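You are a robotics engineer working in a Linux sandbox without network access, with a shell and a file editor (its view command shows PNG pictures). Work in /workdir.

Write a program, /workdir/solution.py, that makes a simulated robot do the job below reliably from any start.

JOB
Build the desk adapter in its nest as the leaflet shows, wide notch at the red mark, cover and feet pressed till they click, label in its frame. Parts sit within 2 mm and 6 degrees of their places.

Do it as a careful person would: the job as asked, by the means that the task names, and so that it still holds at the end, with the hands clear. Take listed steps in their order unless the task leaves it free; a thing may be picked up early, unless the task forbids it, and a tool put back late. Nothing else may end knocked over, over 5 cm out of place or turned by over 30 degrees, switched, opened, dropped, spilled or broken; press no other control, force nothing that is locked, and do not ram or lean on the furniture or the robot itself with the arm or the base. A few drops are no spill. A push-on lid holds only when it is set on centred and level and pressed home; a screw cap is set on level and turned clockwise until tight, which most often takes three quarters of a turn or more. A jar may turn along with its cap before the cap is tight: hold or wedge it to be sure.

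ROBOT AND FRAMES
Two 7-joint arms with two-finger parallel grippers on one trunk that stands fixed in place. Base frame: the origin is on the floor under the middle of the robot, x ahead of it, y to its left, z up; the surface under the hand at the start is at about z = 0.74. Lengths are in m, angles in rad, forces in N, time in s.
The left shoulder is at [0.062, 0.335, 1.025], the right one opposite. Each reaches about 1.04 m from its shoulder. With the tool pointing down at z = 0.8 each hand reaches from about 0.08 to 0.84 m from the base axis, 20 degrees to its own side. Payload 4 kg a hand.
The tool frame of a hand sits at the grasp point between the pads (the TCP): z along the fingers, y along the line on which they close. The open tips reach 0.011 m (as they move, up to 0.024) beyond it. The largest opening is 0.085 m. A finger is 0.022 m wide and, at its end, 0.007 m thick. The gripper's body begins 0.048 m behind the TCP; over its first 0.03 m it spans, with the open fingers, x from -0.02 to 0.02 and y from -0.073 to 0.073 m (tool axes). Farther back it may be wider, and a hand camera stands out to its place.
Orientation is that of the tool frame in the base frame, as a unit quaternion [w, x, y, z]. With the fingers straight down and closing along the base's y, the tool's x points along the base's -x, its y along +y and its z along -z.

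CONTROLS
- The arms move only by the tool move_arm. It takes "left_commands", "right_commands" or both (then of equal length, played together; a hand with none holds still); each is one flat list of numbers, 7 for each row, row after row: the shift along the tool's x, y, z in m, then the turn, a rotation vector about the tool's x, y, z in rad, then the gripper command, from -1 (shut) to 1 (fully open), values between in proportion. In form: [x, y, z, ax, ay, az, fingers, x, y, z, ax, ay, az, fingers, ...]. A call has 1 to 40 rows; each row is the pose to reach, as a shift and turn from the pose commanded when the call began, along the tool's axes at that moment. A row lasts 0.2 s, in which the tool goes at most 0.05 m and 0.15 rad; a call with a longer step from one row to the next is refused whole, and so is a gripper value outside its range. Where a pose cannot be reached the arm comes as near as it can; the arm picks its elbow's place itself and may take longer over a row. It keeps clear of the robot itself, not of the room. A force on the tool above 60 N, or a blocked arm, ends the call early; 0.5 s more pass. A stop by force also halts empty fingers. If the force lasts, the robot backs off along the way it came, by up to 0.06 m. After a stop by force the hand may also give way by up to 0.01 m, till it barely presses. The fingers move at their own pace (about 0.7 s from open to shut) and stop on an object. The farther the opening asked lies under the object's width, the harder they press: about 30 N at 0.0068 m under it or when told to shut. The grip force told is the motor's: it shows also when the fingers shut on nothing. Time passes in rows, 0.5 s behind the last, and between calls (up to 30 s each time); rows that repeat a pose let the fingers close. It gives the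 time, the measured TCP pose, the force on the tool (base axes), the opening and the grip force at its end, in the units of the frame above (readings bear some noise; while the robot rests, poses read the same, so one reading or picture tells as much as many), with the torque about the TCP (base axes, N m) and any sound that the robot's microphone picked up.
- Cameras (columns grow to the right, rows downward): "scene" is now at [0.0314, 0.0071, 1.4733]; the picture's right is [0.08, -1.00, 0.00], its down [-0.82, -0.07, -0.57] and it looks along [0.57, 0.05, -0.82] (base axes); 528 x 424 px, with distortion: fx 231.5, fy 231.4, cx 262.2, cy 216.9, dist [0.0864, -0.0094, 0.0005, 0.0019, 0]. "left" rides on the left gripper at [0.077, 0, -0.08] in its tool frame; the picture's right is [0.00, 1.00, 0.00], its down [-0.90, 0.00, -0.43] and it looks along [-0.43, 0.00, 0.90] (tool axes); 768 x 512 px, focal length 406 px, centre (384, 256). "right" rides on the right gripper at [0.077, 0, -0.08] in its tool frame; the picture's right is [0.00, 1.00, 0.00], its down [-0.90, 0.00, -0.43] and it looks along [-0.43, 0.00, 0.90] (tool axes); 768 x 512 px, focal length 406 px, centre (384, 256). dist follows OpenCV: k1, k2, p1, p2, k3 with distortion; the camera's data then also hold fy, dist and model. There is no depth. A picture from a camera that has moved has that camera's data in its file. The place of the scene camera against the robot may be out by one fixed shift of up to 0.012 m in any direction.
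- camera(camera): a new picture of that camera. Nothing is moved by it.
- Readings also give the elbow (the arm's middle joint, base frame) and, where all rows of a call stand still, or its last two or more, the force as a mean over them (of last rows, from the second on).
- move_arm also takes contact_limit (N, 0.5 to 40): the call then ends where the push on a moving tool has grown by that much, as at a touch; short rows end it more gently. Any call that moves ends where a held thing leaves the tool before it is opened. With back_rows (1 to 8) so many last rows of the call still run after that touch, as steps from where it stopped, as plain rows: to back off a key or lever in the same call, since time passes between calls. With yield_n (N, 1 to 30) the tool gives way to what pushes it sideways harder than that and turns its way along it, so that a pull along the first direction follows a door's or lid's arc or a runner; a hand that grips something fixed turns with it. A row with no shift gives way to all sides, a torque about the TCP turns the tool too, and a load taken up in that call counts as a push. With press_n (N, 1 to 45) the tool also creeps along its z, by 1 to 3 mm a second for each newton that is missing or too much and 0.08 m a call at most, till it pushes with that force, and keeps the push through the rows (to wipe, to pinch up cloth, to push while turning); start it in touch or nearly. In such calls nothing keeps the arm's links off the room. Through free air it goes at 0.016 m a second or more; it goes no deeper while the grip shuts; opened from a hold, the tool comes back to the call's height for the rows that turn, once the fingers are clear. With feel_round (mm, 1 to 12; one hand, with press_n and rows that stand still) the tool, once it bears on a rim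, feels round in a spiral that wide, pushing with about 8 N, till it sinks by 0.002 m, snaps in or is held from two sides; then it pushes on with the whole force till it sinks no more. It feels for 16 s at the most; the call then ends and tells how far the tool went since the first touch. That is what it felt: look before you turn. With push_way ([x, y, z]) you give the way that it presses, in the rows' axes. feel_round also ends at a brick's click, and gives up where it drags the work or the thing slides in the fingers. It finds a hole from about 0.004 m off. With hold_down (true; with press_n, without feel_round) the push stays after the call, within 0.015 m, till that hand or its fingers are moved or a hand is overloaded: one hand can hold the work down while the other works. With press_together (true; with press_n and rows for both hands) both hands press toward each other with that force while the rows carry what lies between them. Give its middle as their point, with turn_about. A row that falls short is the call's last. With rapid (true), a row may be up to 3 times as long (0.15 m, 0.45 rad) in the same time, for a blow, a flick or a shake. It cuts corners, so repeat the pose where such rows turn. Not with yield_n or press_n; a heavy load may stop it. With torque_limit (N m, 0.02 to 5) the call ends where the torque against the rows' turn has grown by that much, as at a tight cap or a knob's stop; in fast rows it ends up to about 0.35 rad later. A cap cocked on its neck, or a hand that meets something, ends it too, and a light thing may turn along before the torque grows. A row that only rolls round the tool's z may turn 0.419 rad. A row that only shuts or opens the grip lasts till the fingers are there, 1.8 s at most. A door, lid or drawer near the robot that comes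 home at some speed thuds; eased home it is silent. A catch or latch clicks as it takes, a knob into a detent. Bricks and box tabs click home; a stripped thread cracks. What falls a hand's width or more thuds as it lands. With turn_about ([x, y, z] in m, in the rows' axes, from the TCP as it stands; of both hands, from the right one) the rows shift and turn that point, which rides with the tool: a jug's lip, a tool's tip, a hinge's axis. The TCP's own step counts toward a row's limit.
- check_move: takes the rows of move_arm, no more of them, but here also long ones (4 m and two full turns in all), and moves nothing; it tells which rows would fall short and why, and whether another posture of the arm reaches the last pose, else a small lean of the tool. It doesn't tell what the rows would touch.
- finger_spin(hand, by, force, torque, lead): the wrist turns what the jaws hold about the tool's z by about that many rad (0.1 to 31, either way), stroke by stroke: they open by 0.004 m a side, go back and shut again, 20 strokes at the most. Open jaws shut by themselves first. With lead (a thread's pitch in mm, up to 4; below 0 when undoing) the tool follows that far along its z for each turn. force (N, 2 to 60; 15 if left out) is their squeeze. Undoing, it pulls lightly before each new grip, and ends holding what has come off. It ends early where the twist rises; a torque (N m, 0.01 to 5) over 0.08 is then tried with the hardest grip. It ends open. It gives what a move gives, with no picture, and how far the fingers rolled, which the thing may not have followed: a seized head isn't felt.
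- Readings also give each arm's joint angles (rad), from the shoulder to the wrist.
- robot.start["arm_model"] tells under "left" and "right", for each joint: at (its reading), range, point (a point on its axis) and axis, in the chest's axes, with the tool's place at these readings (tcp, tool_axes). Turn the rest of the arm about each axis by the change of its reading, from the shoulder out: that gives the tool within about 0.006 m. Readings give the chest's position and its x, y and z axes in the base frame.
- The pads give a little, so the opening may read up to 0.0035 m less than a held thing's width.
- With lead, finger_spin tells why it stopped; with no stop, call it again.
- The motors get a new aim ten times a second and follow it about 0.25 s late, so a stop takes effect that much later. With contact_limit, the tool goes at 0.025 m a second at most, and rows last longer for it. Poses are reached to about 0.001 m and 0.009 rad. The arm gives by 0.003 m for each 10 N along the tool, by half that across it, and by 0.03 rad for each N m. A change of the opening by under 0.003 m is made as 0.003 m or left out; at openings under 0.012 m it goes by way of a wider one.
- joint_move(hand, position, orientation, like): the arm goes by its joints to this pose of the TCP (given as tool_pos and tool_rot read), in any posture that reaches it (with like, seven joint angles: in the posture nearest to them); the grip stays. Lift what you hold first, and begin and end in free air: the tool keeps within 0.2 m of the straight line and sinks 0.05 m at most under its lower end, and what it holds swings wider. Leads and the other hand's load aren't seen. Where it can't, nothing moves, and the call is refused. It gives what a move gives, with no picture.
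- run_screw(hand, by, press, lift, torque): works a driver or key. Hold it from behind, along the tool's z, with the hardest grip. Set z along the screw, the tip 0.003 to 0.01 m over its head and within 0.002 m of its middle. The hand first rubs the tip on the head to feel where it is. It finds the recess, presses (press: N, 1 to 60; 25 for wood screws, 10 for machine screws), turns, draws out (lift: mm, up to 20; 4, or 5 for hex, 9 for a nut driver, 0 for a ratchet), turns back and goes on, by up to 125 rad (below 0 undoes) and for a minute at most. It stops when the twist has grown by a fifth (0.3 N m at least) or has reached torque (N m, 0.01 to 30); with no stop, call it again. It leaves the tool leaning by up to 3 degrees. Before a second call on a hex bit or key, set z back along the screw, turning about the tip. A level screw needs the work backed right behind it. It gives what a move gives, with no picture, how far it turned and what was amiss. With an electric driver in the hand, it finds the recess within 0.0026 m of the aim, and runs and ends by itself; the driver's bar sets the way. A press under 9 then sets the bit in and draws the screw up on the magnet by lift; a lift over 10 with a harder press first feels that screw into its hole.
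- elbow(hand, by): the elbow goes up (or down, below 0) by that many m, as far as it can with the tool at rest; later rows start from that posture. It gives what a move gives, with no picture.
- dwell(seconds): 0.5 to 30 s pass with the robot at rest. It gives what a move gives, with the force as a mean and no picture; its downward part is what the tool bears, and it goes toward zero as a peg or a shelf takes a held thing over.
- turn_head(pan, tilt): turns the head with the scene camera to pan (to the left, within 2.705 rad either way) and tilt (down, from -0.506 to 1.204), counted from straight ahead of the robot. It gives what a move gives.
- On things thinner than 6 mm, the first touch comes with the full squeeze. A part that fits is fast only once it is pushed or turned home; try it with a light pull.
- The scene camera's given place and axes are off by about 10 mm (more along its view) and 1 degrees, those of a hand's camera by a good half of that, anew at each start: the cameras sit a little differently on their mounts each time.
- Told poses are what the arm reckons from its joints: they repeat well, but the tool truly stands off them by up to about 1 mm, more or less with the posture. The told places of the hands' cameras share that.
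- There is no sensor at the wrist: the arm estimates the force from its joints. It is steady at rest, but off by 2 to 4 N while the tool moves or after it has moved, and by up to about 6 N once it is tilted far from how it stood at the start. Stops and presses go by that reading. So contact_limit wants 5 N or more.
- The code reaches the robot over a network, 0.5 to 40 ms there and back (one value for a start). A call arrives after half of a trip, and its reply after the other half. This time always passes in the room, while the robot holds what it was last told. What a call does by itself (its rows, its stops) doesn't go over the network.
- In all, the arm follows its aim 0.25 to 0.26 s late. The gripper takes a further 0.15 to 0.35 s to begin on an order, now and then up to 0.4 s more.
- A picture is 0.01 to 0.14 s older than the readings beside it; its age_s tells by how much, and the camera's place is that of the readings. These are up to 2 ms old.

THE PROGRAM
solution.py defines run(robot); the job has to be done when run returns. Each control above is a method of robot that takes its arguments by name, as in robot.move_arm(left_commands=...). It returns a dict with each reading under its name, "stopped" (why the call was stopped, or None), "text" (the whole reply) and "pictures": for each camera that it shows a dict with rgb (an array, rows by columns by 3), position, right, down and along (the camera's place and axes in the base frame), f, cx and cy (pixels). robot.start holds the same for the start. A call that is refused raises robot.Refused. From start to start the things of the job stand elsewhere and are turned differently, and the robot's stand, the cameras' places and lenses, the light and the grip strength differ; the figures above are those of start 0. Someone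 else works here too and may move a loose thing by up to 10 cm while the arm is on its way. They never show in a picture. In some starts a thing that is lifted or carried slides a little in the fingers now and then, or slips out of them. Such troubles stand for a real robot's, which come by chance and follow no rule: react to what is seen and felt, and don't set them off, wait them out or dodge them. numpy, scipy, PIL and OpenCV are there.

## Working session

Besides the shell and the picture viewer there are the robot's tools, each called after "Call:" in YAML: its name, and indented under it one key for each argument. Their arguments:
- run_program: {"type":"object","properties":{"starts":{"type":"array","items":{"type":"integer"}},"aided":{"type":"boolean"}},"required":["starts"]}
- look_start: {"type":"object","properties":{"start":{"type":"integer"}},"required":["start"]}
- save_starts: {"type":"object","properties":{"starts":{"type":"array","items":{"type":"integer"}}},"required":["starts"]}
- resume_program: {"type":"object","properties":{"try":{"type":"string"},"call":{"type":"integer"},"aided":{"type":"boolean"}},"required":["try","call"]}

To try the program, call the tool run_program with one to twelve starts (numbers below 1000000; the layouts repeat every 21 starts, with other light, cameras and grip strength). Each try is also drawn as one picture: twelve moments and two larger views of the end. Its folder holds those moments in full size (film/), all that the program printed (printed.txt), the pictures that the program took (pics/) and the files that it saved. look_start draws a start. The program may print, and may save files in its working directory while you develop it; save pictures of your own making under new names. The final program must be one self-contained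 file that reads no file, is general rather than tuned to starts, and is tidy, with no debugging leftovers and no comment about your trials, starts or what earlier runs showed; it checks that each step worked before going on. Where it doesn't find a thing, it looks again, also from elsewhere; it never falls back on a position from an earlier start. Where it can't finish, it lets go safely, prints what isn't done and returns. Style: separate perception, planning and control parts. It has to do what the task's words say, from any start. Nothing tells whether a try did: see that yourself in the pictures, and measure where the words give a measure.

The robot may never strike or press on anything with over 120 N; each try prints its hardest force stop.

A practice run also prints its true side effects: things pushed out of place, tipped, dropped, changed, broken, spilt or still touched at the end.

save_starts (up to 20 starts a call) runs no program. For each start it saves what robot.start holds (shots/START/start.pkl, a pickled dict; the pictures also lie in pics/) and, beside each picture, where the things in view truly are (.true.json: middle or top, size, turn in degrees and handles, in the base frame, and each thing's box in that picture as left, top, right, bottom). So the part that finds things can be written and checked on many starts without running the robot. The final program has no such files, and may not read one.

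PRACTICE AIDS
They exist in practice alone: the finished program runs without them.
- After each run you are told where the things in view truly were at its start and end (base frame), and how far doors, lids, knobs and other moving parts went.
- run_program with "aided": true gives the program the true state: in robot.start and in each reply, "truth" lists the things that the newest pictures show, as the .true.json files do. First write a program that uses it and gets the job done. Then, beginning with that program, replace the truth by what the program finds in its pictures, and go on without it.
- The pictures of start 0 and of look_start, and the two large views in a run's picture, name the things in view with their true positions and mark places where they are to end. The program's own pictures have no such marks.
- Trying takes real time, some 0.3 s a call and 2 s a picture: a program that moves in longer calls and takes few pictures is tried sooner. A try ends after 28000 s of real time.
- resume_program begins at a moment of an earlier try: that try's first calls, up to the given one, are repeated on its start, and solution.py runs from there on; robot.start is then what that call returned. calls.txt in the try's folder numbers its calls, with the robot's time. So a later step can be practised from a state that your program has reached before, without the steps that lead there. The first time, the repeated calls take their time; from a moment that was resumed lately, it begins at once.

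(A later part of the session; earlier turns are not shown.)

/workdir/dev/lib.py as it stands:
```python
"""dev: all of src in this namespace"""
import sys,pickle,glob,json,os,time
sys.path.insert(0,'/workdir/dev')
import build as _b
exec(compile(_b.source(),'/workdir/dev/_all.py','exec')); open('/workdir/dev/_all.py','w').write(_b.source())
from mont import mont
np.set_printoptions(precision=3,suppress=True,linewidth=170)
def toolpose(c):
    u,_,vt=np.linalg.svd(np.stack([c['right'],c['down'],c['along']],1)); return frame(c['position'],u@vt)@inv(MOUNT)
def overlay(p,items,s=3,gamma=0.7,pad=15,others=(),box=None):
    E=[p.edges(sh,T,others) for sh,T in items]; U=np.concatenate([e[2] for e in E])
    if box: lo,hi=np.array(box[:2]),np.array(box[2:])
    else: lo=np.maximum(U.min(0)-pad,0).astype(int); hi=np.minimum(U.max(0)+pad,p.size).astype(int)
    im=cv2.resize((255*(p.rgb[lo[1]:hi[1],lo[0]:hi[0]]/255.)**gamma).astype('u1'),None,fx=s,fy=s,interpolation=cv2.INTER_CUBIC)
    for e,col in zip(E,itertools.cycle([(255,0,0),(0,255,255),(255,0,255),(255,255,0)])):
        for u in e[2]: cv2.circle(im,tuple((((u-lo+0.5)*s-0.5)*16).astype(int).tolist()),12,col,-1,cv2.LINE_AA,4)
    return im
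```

```bash
cd /workdir/dev; cat src/20_vision.py src/10_shape.py
```

```text
# ====================================================================================== Perception


class Picture:
    """One picture of a hand camera, with the poses of tool and camera in the base frame."""

    def __init__(self, data, tool, mount, width):
        self.rgb, self.tool, self.pose = data['rgb'], tool, tool @ mount
        self.f, self.centre = data['f'], np.array([data['cx'], data['cy']]) - 0.5
        self.size = np.array(self.rgb.shape[1::-1])
        self.smooth = cv2.GaussianBlur(self.rgb.astype(np.float32), (0, 0), 0.7)
        self.fingers = finger_shape(round(width, 4))
        self.grains, self.likenesses = {}, {}

    @property
    def eye(self):
        return self.pose[:3, 3]

    def project(self, points):
        q = (points - self.eye) @ self.pose[:3, :3]
        return q[..., :2] / np.maximum(q[..., 2:], 1e-3) * self.f + self.centre

    def inside(self, uv, margin=4):
        return ((uv > margin) & (uv < self.size - 1 - margin)).all(-1)

    def in_sight(self, points, others=()):
        """Which points are in the picture, and hidden by none of the `others`: (shape, pose, margin)."""
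        free = self.inside(self.project(points))
        for shape, T, margin in others:
            back = inv(T)
            free[free] = ~shape.hides(carry(back, points[free]), carry(back, self.eye), margin)
        return free

    @cached_property
    def colours(self):
        """Lightness, redness and blueness of each pixel, balanced on the green mat."""
        some = self.smooth[::5, ::5].reshape(-1, 3)
        green = some[(some[:, 1] > 1.2 * some[:, 0]) & (some[:, 1] > 0.98 * some[:, 2]) & (some[:, 1] > 40)]
        mat = np.median(green, 0) if len(green) > 100 else np.array([83, 126, 110])
        r, g, b = cv2.split(np.log((self.smooth + 10) / (mat + 10)).astype(np.float32))
        return g, r - g - 0.375, b - g - 0.14

    @cached_property
    def open_view(self):
        """1 where the hand's own fingers leave the view free."""
        free = np.ones(self.rgb.shape[:2], np.float32)
        for low, high in self.fingers.boxes:
            corners = np.array(list(itertools.product(*zip(low - 0.7 * MM, high + 0.7 * MM))))
            cv2.fillConvexPoly(free, cv2.convexHull(self.project(carry(self.tool, corners)).astype(np.int32)), 0)
        return free

    @cached_property
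    def glare(self):
        light, red, _ = self.colours
        return np.float32((light > 0.3) & (red > -0.1)) * 0.5

    def likeness(self, tint):
        """From 0 to 1, how well each pixel has this tint."""
        if tint not in self.likenesses:
            outside = [np.maximum(low - value, value - high) / fade
                       for value, (low, high), fade in zip(self.colours, TINTS[tint], (0.2, 0.07, 0.06))]
            self.likenesses[tint] = np.clip(1 - np.maximum.reduce(outside), 0, 1) * self.open_view
        return self.likenesses[tint]

    def look_up(self, image, points):
        """The image's values at a table of points in the room."""
        uv = self.project(points).astype(np.float32)
        return cv2.remap(image, uv[..., 0], uv[..., 1], cv2.INTER_LINEAR)

    def edges(self, shape, T, others=()):
        """Indices, points, pixels and image normals of the shape's edges in sight."""
        local, free = shape.seen_from(carry(inv(T), self.eye))
        index = np.flatnonzero(free)
        if shape is not self.fingers:
            others = [(self.fingers, self.tool, 0.6 * MM), *others]
        index = index[self.in_sight(carry(T, local[index]), others)]
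        points = carry(T, local[index])
        uv = self.project(points)
        along = self.project(points + shape.tangent[index] @ T[:3, :3].T * 1e-4) - uv
        clear = norm(along, axis=1) > 0.03
        return index[clear], points[clear], uv[clear], unit(along[clear])[:, ::-1] * [1, -1]

    def grain(self, blur):
        """Edge directions as doubled angles, weighted by trust and spread by `blur` pixels."""
        if blur not in self.grains:
            gx, gy = (cv2.Sobel(self.smooth, cv2.CV_32F, a, 1 - a) / 8 for a in (1, 0))
            xx, yy, xy = (gx * gx).sum(2), (gy * gy).sum(2), (gx * gy).sum(2)
            strength = np.sqrt(xx + yy)
            ridge = np.clip(strength / (cv2.dilate(strength, np.ones((3, 3), np.uint8)) + 1e-6) * 3 - 2, 0, 1)
            directions = np.dstack([xx - yy, 2 * xy]) * (trust(strength) * ridge / (xx + yy + 1e-6))[..., None]
            self.grains[blur] = cv2.GaussianBlur(directions.astype(np.float32), (0, 0), blur) * (1.5 * blur)
        return self.grains[blur]

    def agreement(self, shape, T, shifts, blur, others=(), most=160):
        """How well the shape's edges meet the picture's, for each of these shifts from T."""
        _, points, _, normal = self.edges(shape, T, others)
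        if len(points) < 8:
            return np.zeros(len(shifts))
        pick = np.linspace(0, len(points) - 1, min(most, len(points))).astype(int)
        nx, ny = normal[pick].T
        found = self.look_up(self.grain(blur), points[pick] + shifts[:, None])
        return np.minimum(found[..., 0] * (nx * nx - ny * ny) + found[..., 1] * (2 * nx * ny), 0.8).mean(1)

    def find_edges(self, uv, normal, reach):
        """The four clearest colour steps across each edge point: their offsets and strengths."""
        if not len(uv):
            return np.zeros((0, 4)), np.zeros((0, 4))
        steps = np.arange(-np.ceil(reach) - 1, np.ceil(reach) + 1.25, 0.5)
        line, along = uv[:, None] + steps[:, None] * normal[:, None], (normal[:, ::-1] * [1, -1])[:, None]
        colour = sum(cv2.remap(self.smooth, (line + k * along).astype(np.float32), None, cv2.INTER_CUBIC,
                               borderMode=cv2.BORDER_REPLICATE) for k in (-1.3, 0, 1.3)) / 3
        contrast = norm(colour[:, 2:] - colour[:, :-2], axis=2)
        left, mid, right = contrast[:, :-2], contrast[:, 1:-1], contrast[:, 2:]
        offset = steps[2:-2] + 0.25 * (left - right) / np.minimum(left - 2 * mid + right, -1e-6)
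        peaks = mid * ((mid >= left) & (mid > right))
        best = np.argsort(-peaks, axis=1)[:, :4]
        strength = np.take_along_axis(peaks, best, 1)
        return np.take_along_axis(offset, best, 1) * (strength > 0), strength

    def tint_shares(self, shape, T, others=()):
        """For each of the shape's colour spots in sight, how well the picture has its tint. Glare counts half."""
        points = carry(T, shape.spots)
        free = shape.shown_spots(T, self.eye) & self.in_sight(points, [(self.fingers, self.tool, MM), *others])
        return np.array([max(self.look_up(image, point[None, None])[0, 0] for image in (self.likeness(tint), self.glare))
                         for point, tint in zip(points[free], shape.tints[free])])

    def bare_share(self, shape, T, others=()):
        """How much of the bench just round the shape shows the mat or its yellow line."""
        corners = carry(T, shape.corners)
        margin = 2 * MM + 4 * norm(T[:3, 3] - self.eye) / self.f
        (x, y), size, angle = cv2.minAreaRect(np.float32(corners[:, :2]))
        ring = carry(flat(x, y, corners[:, 2].min(), angle * DEG), RIM * [*np.array(size) / 2 + margin, 0])
        ring = ring[self.in_sight(ring, [(shape, T, margin / 2), (self.fingers, self.tool, MM), *others])][None]
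        if ring.shape[1] < 3:
            return 0.5
        return np.maximum(*(self.look_up(self.likeness(tint), ring) for tint in ('mat', 'yellow'))).mean()


RIM = np.array([(x, y, 0) for x, y in grid((1, 1 / 3), (1, 1 / 3)) if max(abs(x), abs(y)) > 0.9])


def trust(strength):
    """Weight of an edge: none in the grain, full from a clear step on."""
    return np.clip((strength - 2.0) / 14.0, 0, 1)


def settle(A, offsets, strength, reach, stiffness, pull, finest=0.8):
    """The linear step that lays the edge points on colour steps, drawing the net ever tighter."""
    step, merit = np.zeros(A.shape[1]), trust(strength)
    for width in np.geomspace(max(reach * 0.7, finest), max(reach * 0.2, finest), 10):
        share = merit * np.exp(-0.5 * ((offsets - (A @ step)[:, None]) / width) ** 2)
        total = share.sum(1)
        aim = (share * offsets).sum(1) / (total + 1e-9)
        weight = np.minimum(total, 1) / (0.8 * width) ** 2
        H = A.T @ (A * weight[:, None]) + stiffness
        step = np.linalg.solve(H, A.T @ (weight * aim) + pull)
    return step, H, share.max(1)


class Fit:
    """A shape's pose as the pictures show it; `match` is the share of its edges that were found.

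    `slack` tells how far it may stray from `expected` in shifts and turns about the axes of `pivot`.
    """

    def __init__(self, shape, T, pictures, slack, reaches=(5, 2), others=(), pivot=None, expected=None):
        stiffness = np.diag(1.0 / np.asarray(slack, float) ** 2)
        pivot = frame(T[:3, 3]) if pivot is None else pivot
        expected = T if expected is None else expected
        self.T, self.match, self.spread = T, 0.0, np.asarray(slack, float)
        self.shares, self.tags = np.zeros(0), np.zeros(0)
        for reach in reaches:
            rows = [self.measure(shape, picture, reach, others, pivot) for picture in pictures]
            A, offsets, strength, index = (np.concatenate(part) for part in zip(*rows))
            if len(A) < 8:
                self.match = 0.0
                return
            pull = -stiffness @ step_between(pivot, self.T @ inv(expected) @ pivot)
            step, H, self.shares = settle(A, offsets, strength, reach, stiffness, pull)
            self.T = stepped(pivot, step) @ inv(pivot) @ self.T
            self.match, self.spread, self.tags = self.shares.mean(), np.sqrt(np.diag(np.linalg.inv(H))), shape.tag[index]

    def measure(self, shape, picture, reach, others, pivot):
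        index, points, uv, normal = picture.edges(shape, self.T, others)
        q = (points - picture.eye) @ picture.pose[:3, :3]
        push = np.c_[normal, -(normal * q[:, :2]).sum(1) / q[:, 2]] * (picture.f / q[:, 2:])
        push = push @ picture.pose[:3, :3].T @ pivot[:3, :3]
        return np.c_[push, np.cross(carry(inv(pivot), points), push)], *picture.find_edges(uv, normal, reach), index


def camera_mount(picture):
    """Where the camera truly sits on the tool, from where it sees the fingers; None if it can't tell."""
    shifts = grid(*[(0.021, 0.0015)] * 3) @ picture.tool[:3, :3].T
    start = frame(shifts[picture.agreement(picture.fingers, picture.tool, shifts, 3.0, most=100).argmax()])
    fit = Fit(picture.fingers, start @ picture.tool, [picture], [0.008] * 3 + [0.012] * 3, (10, 5, 3, 2))
    return inv(fit.T) @ picture.pose if fit.match > 0.6 else None
# ========================================================================================== Models


class Shape:
    """Sampled edges of a thing, boxes that fill it and spots of its colours. Built in mm, kept in m."""

    def __init__(self, spacing=1.5):
        self.spacing = spacing
        self.rows, self.blocks, self.dabs = [], [], []

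    def count(self, length):
        return max(1, int(round(length / self.spacing)))

    def line(self, a, b, radius=0.0, out=EZ, span=0.0, tag=0):
        """An edge; with a radius, the outline of a round bar, seen within `span` degrees of `out`."""
        a, b = np.array(a, float), np.array(b, float)
        n = self.count(norm(b - a))
        limit = np.cos(np.radians(span)) if radius else -2.0
        for s in (np.arange(n) + 0.5) / n:
            self.rows.append([*(a + s * (b - a)), *unit(b - a), radius, *unit(np.array(out, float)), limit, tag])

    def path(self, points, closed=False, **kw):
        points = list(points)
        for a, b in zip(points, points[1:] + points[:closed]):
            self.line(a, b, **kw)

    def outline(self, hx, hy, z, cut=0.0, y=0.0, **kw):
        """A level rectangle without its corners."""
        for s in (-1, 1):
            self.line((s * hx, y - hy + cut, z), (s * hx, y + hy - cut, z), **kw)
            self.line((cut - hx, y + s * hy, z), (hx - cut, y + s * hy, z), **kw)

    def ring(self, centre, radius, axis=2, tag=0):
        u, v = np.eye(3)[(axis + 1) % 3], np.eye(3)[(axis + 2) % 3]
        n = max(12, self.count(2 * np.pi * radius))
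        for a in np.arange(n) * 2 * np.pi / n:
            point = np.array(centre) + radius * (u * np.cos(a) + v * np.sin(a))
            self.rows.append([*point, *(v * np.cos(a) - u * np.sin(a)), 0, *EZ, -2, tag])

    def rod(self, a, b, radius, **kw):
        """The two outlines of a cylinder, and its filling."""
        a, b = np.array(a, float), np.array(b, float)
        for sign in (1, -1):
            self.line(a, b, radius=sign * radius, span=180, **kw)
        axis = int(np.argmax(abs(b - a)))
        for wide in (0.38, 0.7, 0.92):
            half = np.roll([0, wide, np.sqrt(1 - wide ** 2)], axis) * radius
            self.block(a - half, b + half)

    def block(self, a, b):
        self.blocks.append([np.minimum(a, b), np.maximum(a, b)])

    def box(self, hx, hy, z0, z1, y=0.0, cut=0.5):
        self.block((-hx, y - hy, z0), (hx, y + hy, z1))
        self.outline(hx, hy, z1, cut, y)
        self.outline(hx, hy, z0, cut, y)
        for sx, sy in QUADRANTS:
            self.line((sx * hx, y + sy * hy, z0 + cut), (sx * hx, y + sy * hy, z1 - cut))

    def slab(self, hx, hy, z0, z1, fillet):
        """A box with rounded upper edges."""
        self.block((-hx, -hy, z0), (hx, hy, z1 - fillet))
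        self.block((fillet - hx, fillet - hy, z0), (hx - fillet, hy - fillet, z1))
        self.outline(hx, hy, z0 + 0.3, 4)
        for k in (-1, 1):
            x, y, z = k * (hx - fillet), k * (hy - fillet), z1 - fillet
            self.line((x, 4 - hy, z), (x, hy - 4, z), fillet, (k, 0, 1), 45)
            self.line((4 - hx, y, z), (hx - 4, y, z), fillet, (0, k, 1), 45)

    def paint(self, tint, a, b, count=3, normal=(0, 0, 0)):
        """Spots of this tint on the face from corner a to b; with a normal, they count only while it points up."""
        shares = (np.arange(count) + 0.5) / count
        for point in itertools.product(*([p] if p == q else p + (q - p) * shares for p, q in zip(a, b))):
            self.dabs.append((point, normal, tint))

    def paint_box(self, tint, hx, hy, height):
        for k, z in ((-1, 0), (1, height)):
            self.paint(tint, (k * hx, -hy, 0), (k * hx, hy, height), 4, k * EX)
            self.paint(tint, (-hx, k * hy, 0), (hx, k * hy, height), 4, k * EY)
            self.paint(tint, (-hx, -hy, z), (hx, hy, z), 4, k * EZ)

    def done(self):
        spots, self.normals, self.tints = (np.array([dab[k] for dab in self.dabs]) for k in range(3))
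        self.spots = spots * MM
        rows = np.array(self.rows)
        self.point, self.tangent, self.radius = rows[:, :3] * MM, rows[:, 3:6], rows[:, 6] * MM
        self.out, self.limit, self.tag = rows[:, 7:10], rows[:, 10], rows[:, 11].astype(int)
        self.boxes = np.array(self.blocks, float).reshape(-1, 2, 3) * MM
        self.bounds = np.array([self.boxes[:, 0].min(0), self.boxes[:, 1].max(0)])
        self.corners = np.array(list(itertools.product(*self.bounds.T)))
        return self

    def hides(self, points, eye, grow=-0.12 * MM):
        """Which points are hidden from the eye, both in the shape's own frame."""
        near, far = 0.0, 1.0
        for k in range(3):
            way = eye[k] - points[:, k, None]
            way = 1.0 / np.where(abs(way) < 1e-9, 1e-9, way)
            a, b = ((self.boxes[:, end, k] + margin - points[:, k, None]) * way for end, margin in enumerate((-grow, grow)))
            near, far = np.maximum(near, np.minimum(a, b)), np.minimum(far, np.maximum(a, b))
        return (far > near).any(1)

    def shown_spots(self, T, eye):
        """Which colour spots count for this eye while the shape stands at T."""
        lit = (self.normals @ T[2, :3] > 0.5) | ~self.normals.any(1)
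        return lit & ~self.hides(self.spots, carry(inv(T), eye), -0.2 * MM)

    def seen_from(self, eye):
        """The edge points for this eye, and which of them the shape itself leaves in sight."""
        side = unit(np.cross(self.tangent, eye - self.point))
        facing = (side * self.out).sum(1)
        side *= np.where(self.limit > -1, np.sign(facing), 1.0)[:, None]
        points = self.point + side * self.radius[:, None]
        return points, (abs(facing) >= self.limit) & ~self.hides(points, eye)
```

```bash
cd /workdir/dev; cat src/11_models.py; cat x_label1.py; cat data.py ov.py
```

```text
END = 1  # tags the edges that tell one end of a thing from the other
NOTCHES = 10.76, 6.9  # half widths of the wide and of the narrow notch, in mm
WIDEST = 0.085
MOUNT = frame((0.077, 0, -0.0797), turn(-EY * 0.4449) @ turn(EZ * np.pi / 2))


def tip_beyond(width):
    """How far the finger tips reach beyond the TCP at this opening."""
    return 0.0241 - 0.055 + np.sqrt(0.055 ** 2 - (width / 2 - 0.0062) ** 2)


@lru_cache(64)
def finger_shape(width):
    s = Shape(0.8)
    end, half, corner = tip_beyond(width) / MM + 1.0, 10.93, 5.12
    root, bend = end - 37.5, end - corner
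    for side in (-1, 1):
        inner, seam, outer = (side * (width / MM / 2 + depth) for depth in (0.12, 1.66, 6.76))
        s.block((-half, inner + side * 0.2, root), (half, outer - side * 0.2, bend))
        s.block((corner - half, inner + side * 0.2, root), (half - corner, outer - side * 0.2, end))
        s.block((-7, outer, root), (7, outer + side * 6, end - 14))
        s.block((-half, inner + side * 2, root - 30), (half - 1, outer + side * 25, root - 1))
        for x, y in ((half, outer), (half, seam), (-half, inner)):
            s.line((x, y, root + 1), (x, y, bend))
        s.line((corner - half, inner, end), (half - corner, inner, end))
        s.line((half, seam + side * 0.5, root), (half, outer - side * 0.5, root))
        s.line((half - 1, inner, root), (1 - half, inner, root))
        s.line((half - corner, inner + side, bend), (half - corner, outer - side, bend), corner, (1, 0, 1), 45)
        s.path([(corner - half - corner * np.cos(a), inner, bend + corner * np.sin(a)) for a in np.arange(5) * np.pi / 8])
    return s.done()


def nest_shape():
    s = Shape(2.0)
    s.slab(58, 86, 0, 12, 2.4)
    for quadrant in QUADRANTS:
        m = np.array([*quadrant, 1])
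        for x, y, z in ((31.4, 64.2, 21.9), (29.4, 62.3, 12)):
            s.path(m * [(x, 35.8, z), (40.9, 35.8, z), (40.9, 73.5, z), (13.85, 73.5, z), (13.85, y, z), (x, y, z)], True)
        s.path(m * [(29.4, 35.8, 18.9), (29.4, 62.3, 18.9), (13.85, 62.3, 18.9)])
        for x, y, z in ((31.4, 64.2, 21.9), (29.4, 62.3, 18.9)):
            s.block(m * (x, 35.8, 12), m * (40.9, 73.5, z))
            s.block(m * (13.85, y, 12), m * (40.9, 73.5, z))
        s.ring(m * (49.3, 76.7, 12.7), 4.05)
        s.ring(m * (49.3, 76.7, 14.1), 1.4)
    s.outline(11.2, 8, 17.9, 2, 73.1, tag=END)
    s.block((-11.2, 65.1, 12), (11.2, 81.1, 17.9))
    s.paint('red', (-9, 67, 17.9), (9, 79, 17.9))
    s.paint('beige', (-11, -81, 12), (11, -65, 12), 2)
    s.paint('beige', (-58, -74, 12), (58, 74, 12), 6)
    return s.done()


def shell_shape():
    s = Shape()
    s.block((-28, -61, 0), (28, 61, 3))
    s.paint('dark', (-25, -38, 3), (25, 38, 3), 4)
    for k, notch, pocket in ((1, 10.76, 12.5), (-1, 6.65, 8.5)):
        s.block((k * 25.9, -57.5, 0), (k * 29, 57.5, 18))
        s.line((k * 29, -57.5, 18), (k * 29, 57.5, 18))
        s.line((k * 25.9, -58.9, 18), (k * 25.9, 58.9, 18))
        s.line((k * 25.9, -38.6, 3), (k * 25.9, 38.6, 3))
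        s.line((k * 27, -57.5, 2), (k * 27, 57.5, 2), 2, (k, 0, -1), 45)
        s.line((-24.5, k * 60, 2), (24.5, k * 60, 2), 2, (0, k, -1), 45)
        s.block((-notch, k * 58.9, 0), (notch, k * 62, 9.5))
        s.path([(-notch, k * 58.9, 9.5), (notch, k * 58.9, 9.5), (notch, k * 62, 9.5), (-notch, k * 62, 9.5)], True, tag=END)
        s.block((-25.9, k * 42.6, 0), (25.9, k * 44.8, 12.3))
        s.block((-25.9, k * 38.6, 0), (25.9, k * 42.6, 7.1))
        for y, z in ((42.6, 12.3), (44.8, 12.3), (38.6, 7.1), (38.6, 3), (42.6, 7.1)):
            s.line((-25.9, k * y, z), (25.9, k * y, z))
        for j in (1, -1):
            m = np.array([j, k, 1])
            s.block(m * (notch, 58.9, 0), m * (27.8, 62, 18))
            s.paint('dark', m * (15, 48, 14.1), m * (27, 60, 14.1), 2)
            s.line(m * (25.9, 58.9, 18), m * (notch, 58.9, 18))
            s.path(m * [(notch, 62, 18), (24.5, 62, 18), (27.7, 60.7, 18), (29, 57.5, 18)])
            s.path(m * [(notch, 58.9, 9.5), (notch, 58.9, 18), (notch, 62, 18), (notch, 62, 9.5)], tag=END)
            s.block(m * (pocket, 44.8, 0), m * (pocket + 2.35, 58.9, 14.1))
            for x in (pocket, pocket + 2.35):
                s.line(m * (x, 44.8, 14.1), m * (x, 58.9, 14.1), tag=END)
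            s.line(m * (24.5, 57.5, 2), m * (24.5, 57.5, 17), 4.5, (j, k, 0), 45)
    return s.done()


def channel_shape():
    s = Shape()
    s.block((-25.5, -38, 0), (25.5, 38, 1))
    s.paint('amber', (-24.5, -38, 1), (24.5, 38, 1), 5)
    for k in (1, -1):
        s.block((k * 24.5, -38, 0), (k * 25.5, 38, 24))
        s.paint('amber', (k * 24.5, -38, 1), (k * 24.5, 38, 24))
        for x, z in ((25.5, 24), (24.5, 24), (25.5, 0), (24.5, 1)):
            s.line((k * x, -38, z), (k * x, 38, z))
        s.line((-25.5, k * 38, 1), (25.5, k * 38, 1))
        for x in (-25.5, -24.5, 24.5, 25.5):
            s.line((x, k * 38, 1), (x, k * 38, 24))
    return s.done()


def board_shape():
    s = Shape(1.2)
    s.block((-23.5, -42, 0), (23.5, 42, 1.6))
    s.outline(23.5, 42, 1.6, 0.5)
    s.block((-16.7, -10.9, 1.6), (16.7, 11.2, 20.5))
    s.block((-9, -15.2, 4.6), (9, 15.6, 17.4))
    for k in (1, -1):
        s.line((k * 16.2, -8.3, 20), (k * 16.2, 8.7, 20), 1, (k, 0, 1), 45)
        for half, y, z in ((16.2, 9.5, 21), (15.2, 11.05, 20.8), (9, 15.4, 17.4)):
            s.line((-half, 0.2 + k * y, z), (half, 0.2 + k * y, z))
        for x in (-17.2, 17.2):
            s.line((x, 0.2 + k * 9.5, 3.6), (x, 0.2 + k * 9.5, 19))
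    s.paint('yellow', (-17, -9, 21), (17, 9, 21), 4)
    for k in (1, -1):
        s.paint('yellow', (-8, k * 13.3, 17.4), (8, k * 13.3, 17.4), 2)
    s.paint('brown', (-16, 30, 13.5), (16, 38, 13.5))
    s.rod((-16.7, 34, 7.6), (16.55, 34, 7.6), 5.9, tag=END)
    for x in (-16.7, 16.55):
        s.ring((x, 34, 7.6), 5.9, axis=0, tag=END)
    for x in (-14.03, -3.1, 7.83):
        s.rod((x, -34.8, 1.6), (x, -34.8, 13), 4.27, tag=END)
        s.ring((x, -34.8, 13), 3.04, tag=END)
    return s.done()


def plug_shape(tint, half, nose, facing, pins=()):
    s = Shape(0.8)
    s.box(half, 6.66, 0.4, 23.2, cut=1.0)
    s.block((1.5 - half, -5.1, 0), (half - 1.5, 5.1, 24))
    s.paint_box(tint, half, 6.7, 24)
    back, front = facing * 6.66, facing * 9.55
    s.paint('black', (-nose, front, 7), (nose, front, 20), 2)
    s.paint('black', (-nose, facing * 8.3, 20.2), (nose, facing * 8.3, 20.2), 6)
    s.block((-nose, 0, 7), (nose, front, 20.2))
    s.path([(-nose, front, 7), (-nose, front, 20.2), (nose, front, 20.2), (nose, front, 7)], True, tag=END)
    s.line((-nose, back, 20.2), (nose, back, 20.2), tag=END)
    for x in (-nose, nose):
        s.path([(x, back, 7), (x, back, 20.2), (x, front, 20.2)], tag=END)
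    for x in pins:
        s.ring((x, front, 12.5), 1.24, axis=1, tag=END)
    return s.done()


def box_shape(tint, hx, hy, height):
    s = Shape(1.0)
    s.box(hx, hy, 0, height)
    s.paint_box(tint, hx, hy, height)
    return s.done()


def pad_shape():
    s = Shape(1.0)
    s.block((-12, -12, 0), (12, 12, 1.2))
    s.block((-10.5, -10.5, 0), (10.5, 10.5, 3))
    s.outline(12, 12, 1.2, 1)
    s.paint_box('blue', 12, 12, 3)
    return s.done()


def foot_shape():
    s = Shape(0.6)
    s.rod((0, 0, 3.9), (0, 0, 10.5), 6.47)
    s.rod((0, 0, 0), (0, 0, 3.9), 1.8, tag=END)
    s.block((-3.8, -3.8, 4), (3.8, 3.8, 12))
    s.ring((0, 0, 0), 1.8, tag=END)
    s.ring((0, 0, 3.9), 6.47)
    s.ring((0, 0, 10.5), 6.47)
    s.ring((0, 0, 12), 5.48, tag=END)
    s.paint('grey', (-5, -5, 12), (5, 5, 12), 4, EZ)
    s.paint('grey', (-5, -5, 4), (5, 5, 4), 4, -EZ)
    for a in np.arange(12) * np.pi / 6:
        x, y = 6.5 * np.cos(a), 6.5 * np.sin(a)
        s.paint('grey', (x, y, 4), (x, y, 10.5), 2, (np.cos(a), np.sin(a), 0))
    return s.done()


def label_shape():
    s = Shape(1.0)
    s.block((-17, -28, 0), (17, 28, 0.4))
    s.outline(17, 28, 0.4, 0.5)
    s.paint('white', (-17, -28, 0.4), (17, 28, 0.4), 5)
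    return s.done()


def feeder_shape():
    s = Shape(2.5)
    s.slab(60, 55, 0, 75, 3)
    s.block((-50, -63, 73), (50, -55, 75))
    s.block((-18, -88, 74.6), (18, -55, 75))
    s.line((-50, -63, 75), (50, -63, 75), tag=END)
    s.paint('slate', (-60, -20, 75), (60, 55, 75), 5)
    for k in (1, -1):
        s.paint('slate', (k * 22, -55, 75), (k * 60, -20, 75), 2)
    s.paint('white', (-15, -53, 75.4), (15, -33, 75.4), 2)
    return s.done()


def cover_shape():
    s = Shape()
    s.block((-27, -60, 4.5), (27, 60, 20))
    s.block((-29, -58, 0), (29, 58, 18))
    s.block((-25, -62, 4.5), (25, 62, 18))
    for k, notch in zip((1, -1), NOTCHES):
        s.line((k * 27, -58, 18), (k * 27, 58, 18), 2, (k, 0, 1), 45)
        s.line((-25, k * 60, 18), (25, k * 60, 18), 2, (0, k, 1), 45)
        s.line((k * 29, -58, 0.1), (k * 29, 58, 0.1))
        s.line((-notch, k * 62, 4.3), (notch, k * 62, 4.3))
        for j in (1, -1):
            m = np.array([j, k, 1])
            s.block(m * (notch, 59, 0), m * (27.8, 62, 5.5))
            s.line(m * (notch, 62, 0.1), m * (25, 62, 0.1))
            s.line(m * (25, 58, 1), m * (25, 58, 18), 4, (j, k, 0), 45)
            s.ring(m * (19.14, 49.33, 20), 5.9)
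            s.ring(m * (19.14, 49.33, 20), 2.4)
    s.paint('dark', (-29, -62, 20), (29, 62, 20), 6)
    s.outline(18, 29.3, 20, 0.5)
    s.outline(19, 30.3, 20, 0.5)
    return s.done()
import pickle
np.set_printoptions(precision=4,suppress=True,linewidth=170)
def truth(r,name): return [t for t in r.get('truth',{}) if t['name']==name] if isinstance(r.get('truth'),list) else r.get('truth')
def lookfrom(eye,target,up):
    z=unit(np.array(target)-eye); x=unit(np.cross(z,up)); return frame(eye,np.stack([x,np.cross(z,x),z],1))@inv(MOUNT)
def go(a,T,**k):
    way=a.linkage.sweep(a.aim,T,a.roll); n=int(norm(swing(a.aim[:3,2],T[:3,2]))/0.5)+1
    for part in np.array_split(np.array(way),n):
        ok=a.follow(list(part),**k); el=[l for l in a.text.split('\n') if l.startswith(a.side+'_elbow') or l.startswith(a.side+'_joint')]
        print(a.side,'go',ok,a.pose[:3,3],a.stopped,a.force,round(a.width,4),el)
        if not ok: raise SystemExit
        if n>1:
            r=a.robot.elbow(hand=a.side,by=0.4); a.read(r); print('  elbow',r['clock'],r[a.side+'_elbow'],r[a.side+'_joint angles'],a.pose[:3,3],r['stopped'],r['text'][-200:].split('\n')[-2:])
    return ok
def run(robot):
    L,R=Arm(robot,'left'),Arm(robot,'right')
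    def both(n):
        for a in (L,R):
            r=robot.camera(camera=a.side); 
        print(n,[t for t in r['truth'] if 'rating' in t['name']])
    lab=flat(0.529,0.361,0.8155,-88*DEG)
    TL=frame((0.50,0.47,0.93),hand_axes(100*DEG,-25*DEG)); print(L.linkage.posture(TL))
    go(L,TL)
    G=frame((0.026,-0.025,0),np.stack([-EY,EZ,-EX],1))
    T=lab@G; print(np.linalg.det(T[:3,:3]),R.linkage.posture(T),R.linkage.posture(T@frame(R=turn(EZ*np.pi))))
    R.opening=0.03
    H=raised(backed(T,0.07),0.14); print(R.linkage.angles(H),R.unfold(H),R.text); go(R,backed(T,0.07),speed=0.1); both('before')
    print(R.probe(T,8,0.025),R.stopped); both('around')
    R.grip(0.0); print(R.text); both('gripped')
    for k,d in enumerate((0.006,0.015,0.03,0.05)):
        go(R,lab@frame((0,-d,d/3))@G,speed=0.03); both('pull%d'%k)
    T2=raised(R.aim,0.03); go(R,T2); 
    go(R,T2@frame(R=turn(EZ*0.8))); both('rolled')
    go(R,T2); R.grip(0.02); both('opened')
from lib import *
def truths(n):
    out=[]
    for c in('scene','left','right'):
        for t in json.load(open(f'/workdir/shots/{n}/pics/000_{c}.true.json'))['things']:
            if not any(t['name']==o['name'] and t['centre']==o['centre'] for o in out): out.append(t)
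    return out
STARTS=sorted(int(n) for n in os.listdir('/workdir/shots'))
def startpics(n):
    s=pickle.load(open(f'/workdir/shots/{n}/start.pkl','rb')); f=f'/workdir/shots/{n}/mount.pk'
    P=[Picture(s['pictures'][k],toolpose(s['pictures'][k]),MOUNT,0.0851) for k in('left','right')]
    if not os.path.exists(f): pickle.dump([camera_mount(p) for p in P],open(f,'wb'))
    for p,m in zip(P,pickle.load(open(f,'rb'))): p.pose=p.tool@m
    return P
def lp(f):
    d=pickle.load(open(f,'rb')); c=d['pictures'][d['side']]; p=Picture(c,toolpose(c),MOUNT,d['last'][d['side']+'_width']); p.pose=p.tool@camera_mount(p); return p
NAMES={'lower shell':SHELL,'shield channel':CHANNEL,'finished circuit board':BOARD,'grey inlet':INLET,'orange output block':BLOCK,'blue thermal pad':PAD,'copper shield can':CAN,'rating label':LABEL,'desk adapter cover':COVER,'rubber foot':FOOT,'label feeder':FEEDER}
def tpose(t):
    k=NAMES.get(t['name']); T=flat(*t['centre'][:2],t['foot_top_z'][0],t['yaw']*DEG)
    if k is INLET: T=T@frame((0,-0.00145,0))
    if k is BLOCK: T=T@frame((0,0.00145,0))
    if k is FEEDER: T=T@frame((0,0.004,0))
    if k is FOOT and t['tilt']==180: T=T@frame((0,0,0.012),turn(EX*np.pi))
    return k,T
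KINDS={k.name:k for k in list(NAMES.values())+[NEST]}
def rundir(r): return glob.glob('/workdir/runs/%03d_start%s'%(int(str(r).split('.')[0]),str(r).split('.')[1] if '.' in str(r) else '*'))[0]
def pk(r,n):
    n=min((int(os.path.basename(f)[1:5]) for f in glob.glob(rundir(r)+'/p????.pk')),key=lambda k:abs(k-int(n)-0.1))
    d=pickle.load(open(rundir(r)+'/p%04d.pk'%int(n),'rb'))
    p=Picture(dict(rgb=cv2.imdecode(d['jpg'],1),f=d['f'],cx=d['c'][0],cy=d['c'][1]),d['tool'],d['mount'],d['width']); p.side=d['side']; p.width=d['width']
    b=Bench(); b.things=[Thing(KINDS[k],T,built=bu) for k,T,bu in d['things']]
    return p,b
"""ov.py run kind n n n [-w halfsize px] [-s scale] [-c cols]: crops with the believed pose at the NEXT picture's record drawn for held things"""
from cal import *
a=sys.argv[1:]; o={}
while len(a)>3 and a[-2].startswith('-'): o[a[-2]]=a[-1]; a=a[:-2]
kind=globals()[a[1].upper()]; ims=[]; w=int(o.get('-w',80))
for n in a[2:]:
    p,b=pk(a[0],n); t=min([t for t in b.things if t.kind is kind],key=lambda t:norm(t.middle-p.tool[:3,3]))
    u=np.clip(p.project(t.middle).astype(int),w,p.size-w) if '-f' not in o else eval(o['-f'])
    box=(u[0]-w,u[1]-w,u[0]+w,u[1]+w)
    ims.append(cv2.resize((255*(p.rgb[box[1]:box[3],box[0]:box[2]]/255.)**float(o.get('-g',.7))).astype('u1'),None,fx=float(o.get('-s',2)),fy=float(o.get('-s',2)),interpolation=cv2.INTER_CUBIC) if '-f' in o else overlay(p,[(kind.shape,t.T)],s=float(o.get('-s',2)),box=box))
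mont(ims,cols=int(o.get('-c',5)))
```

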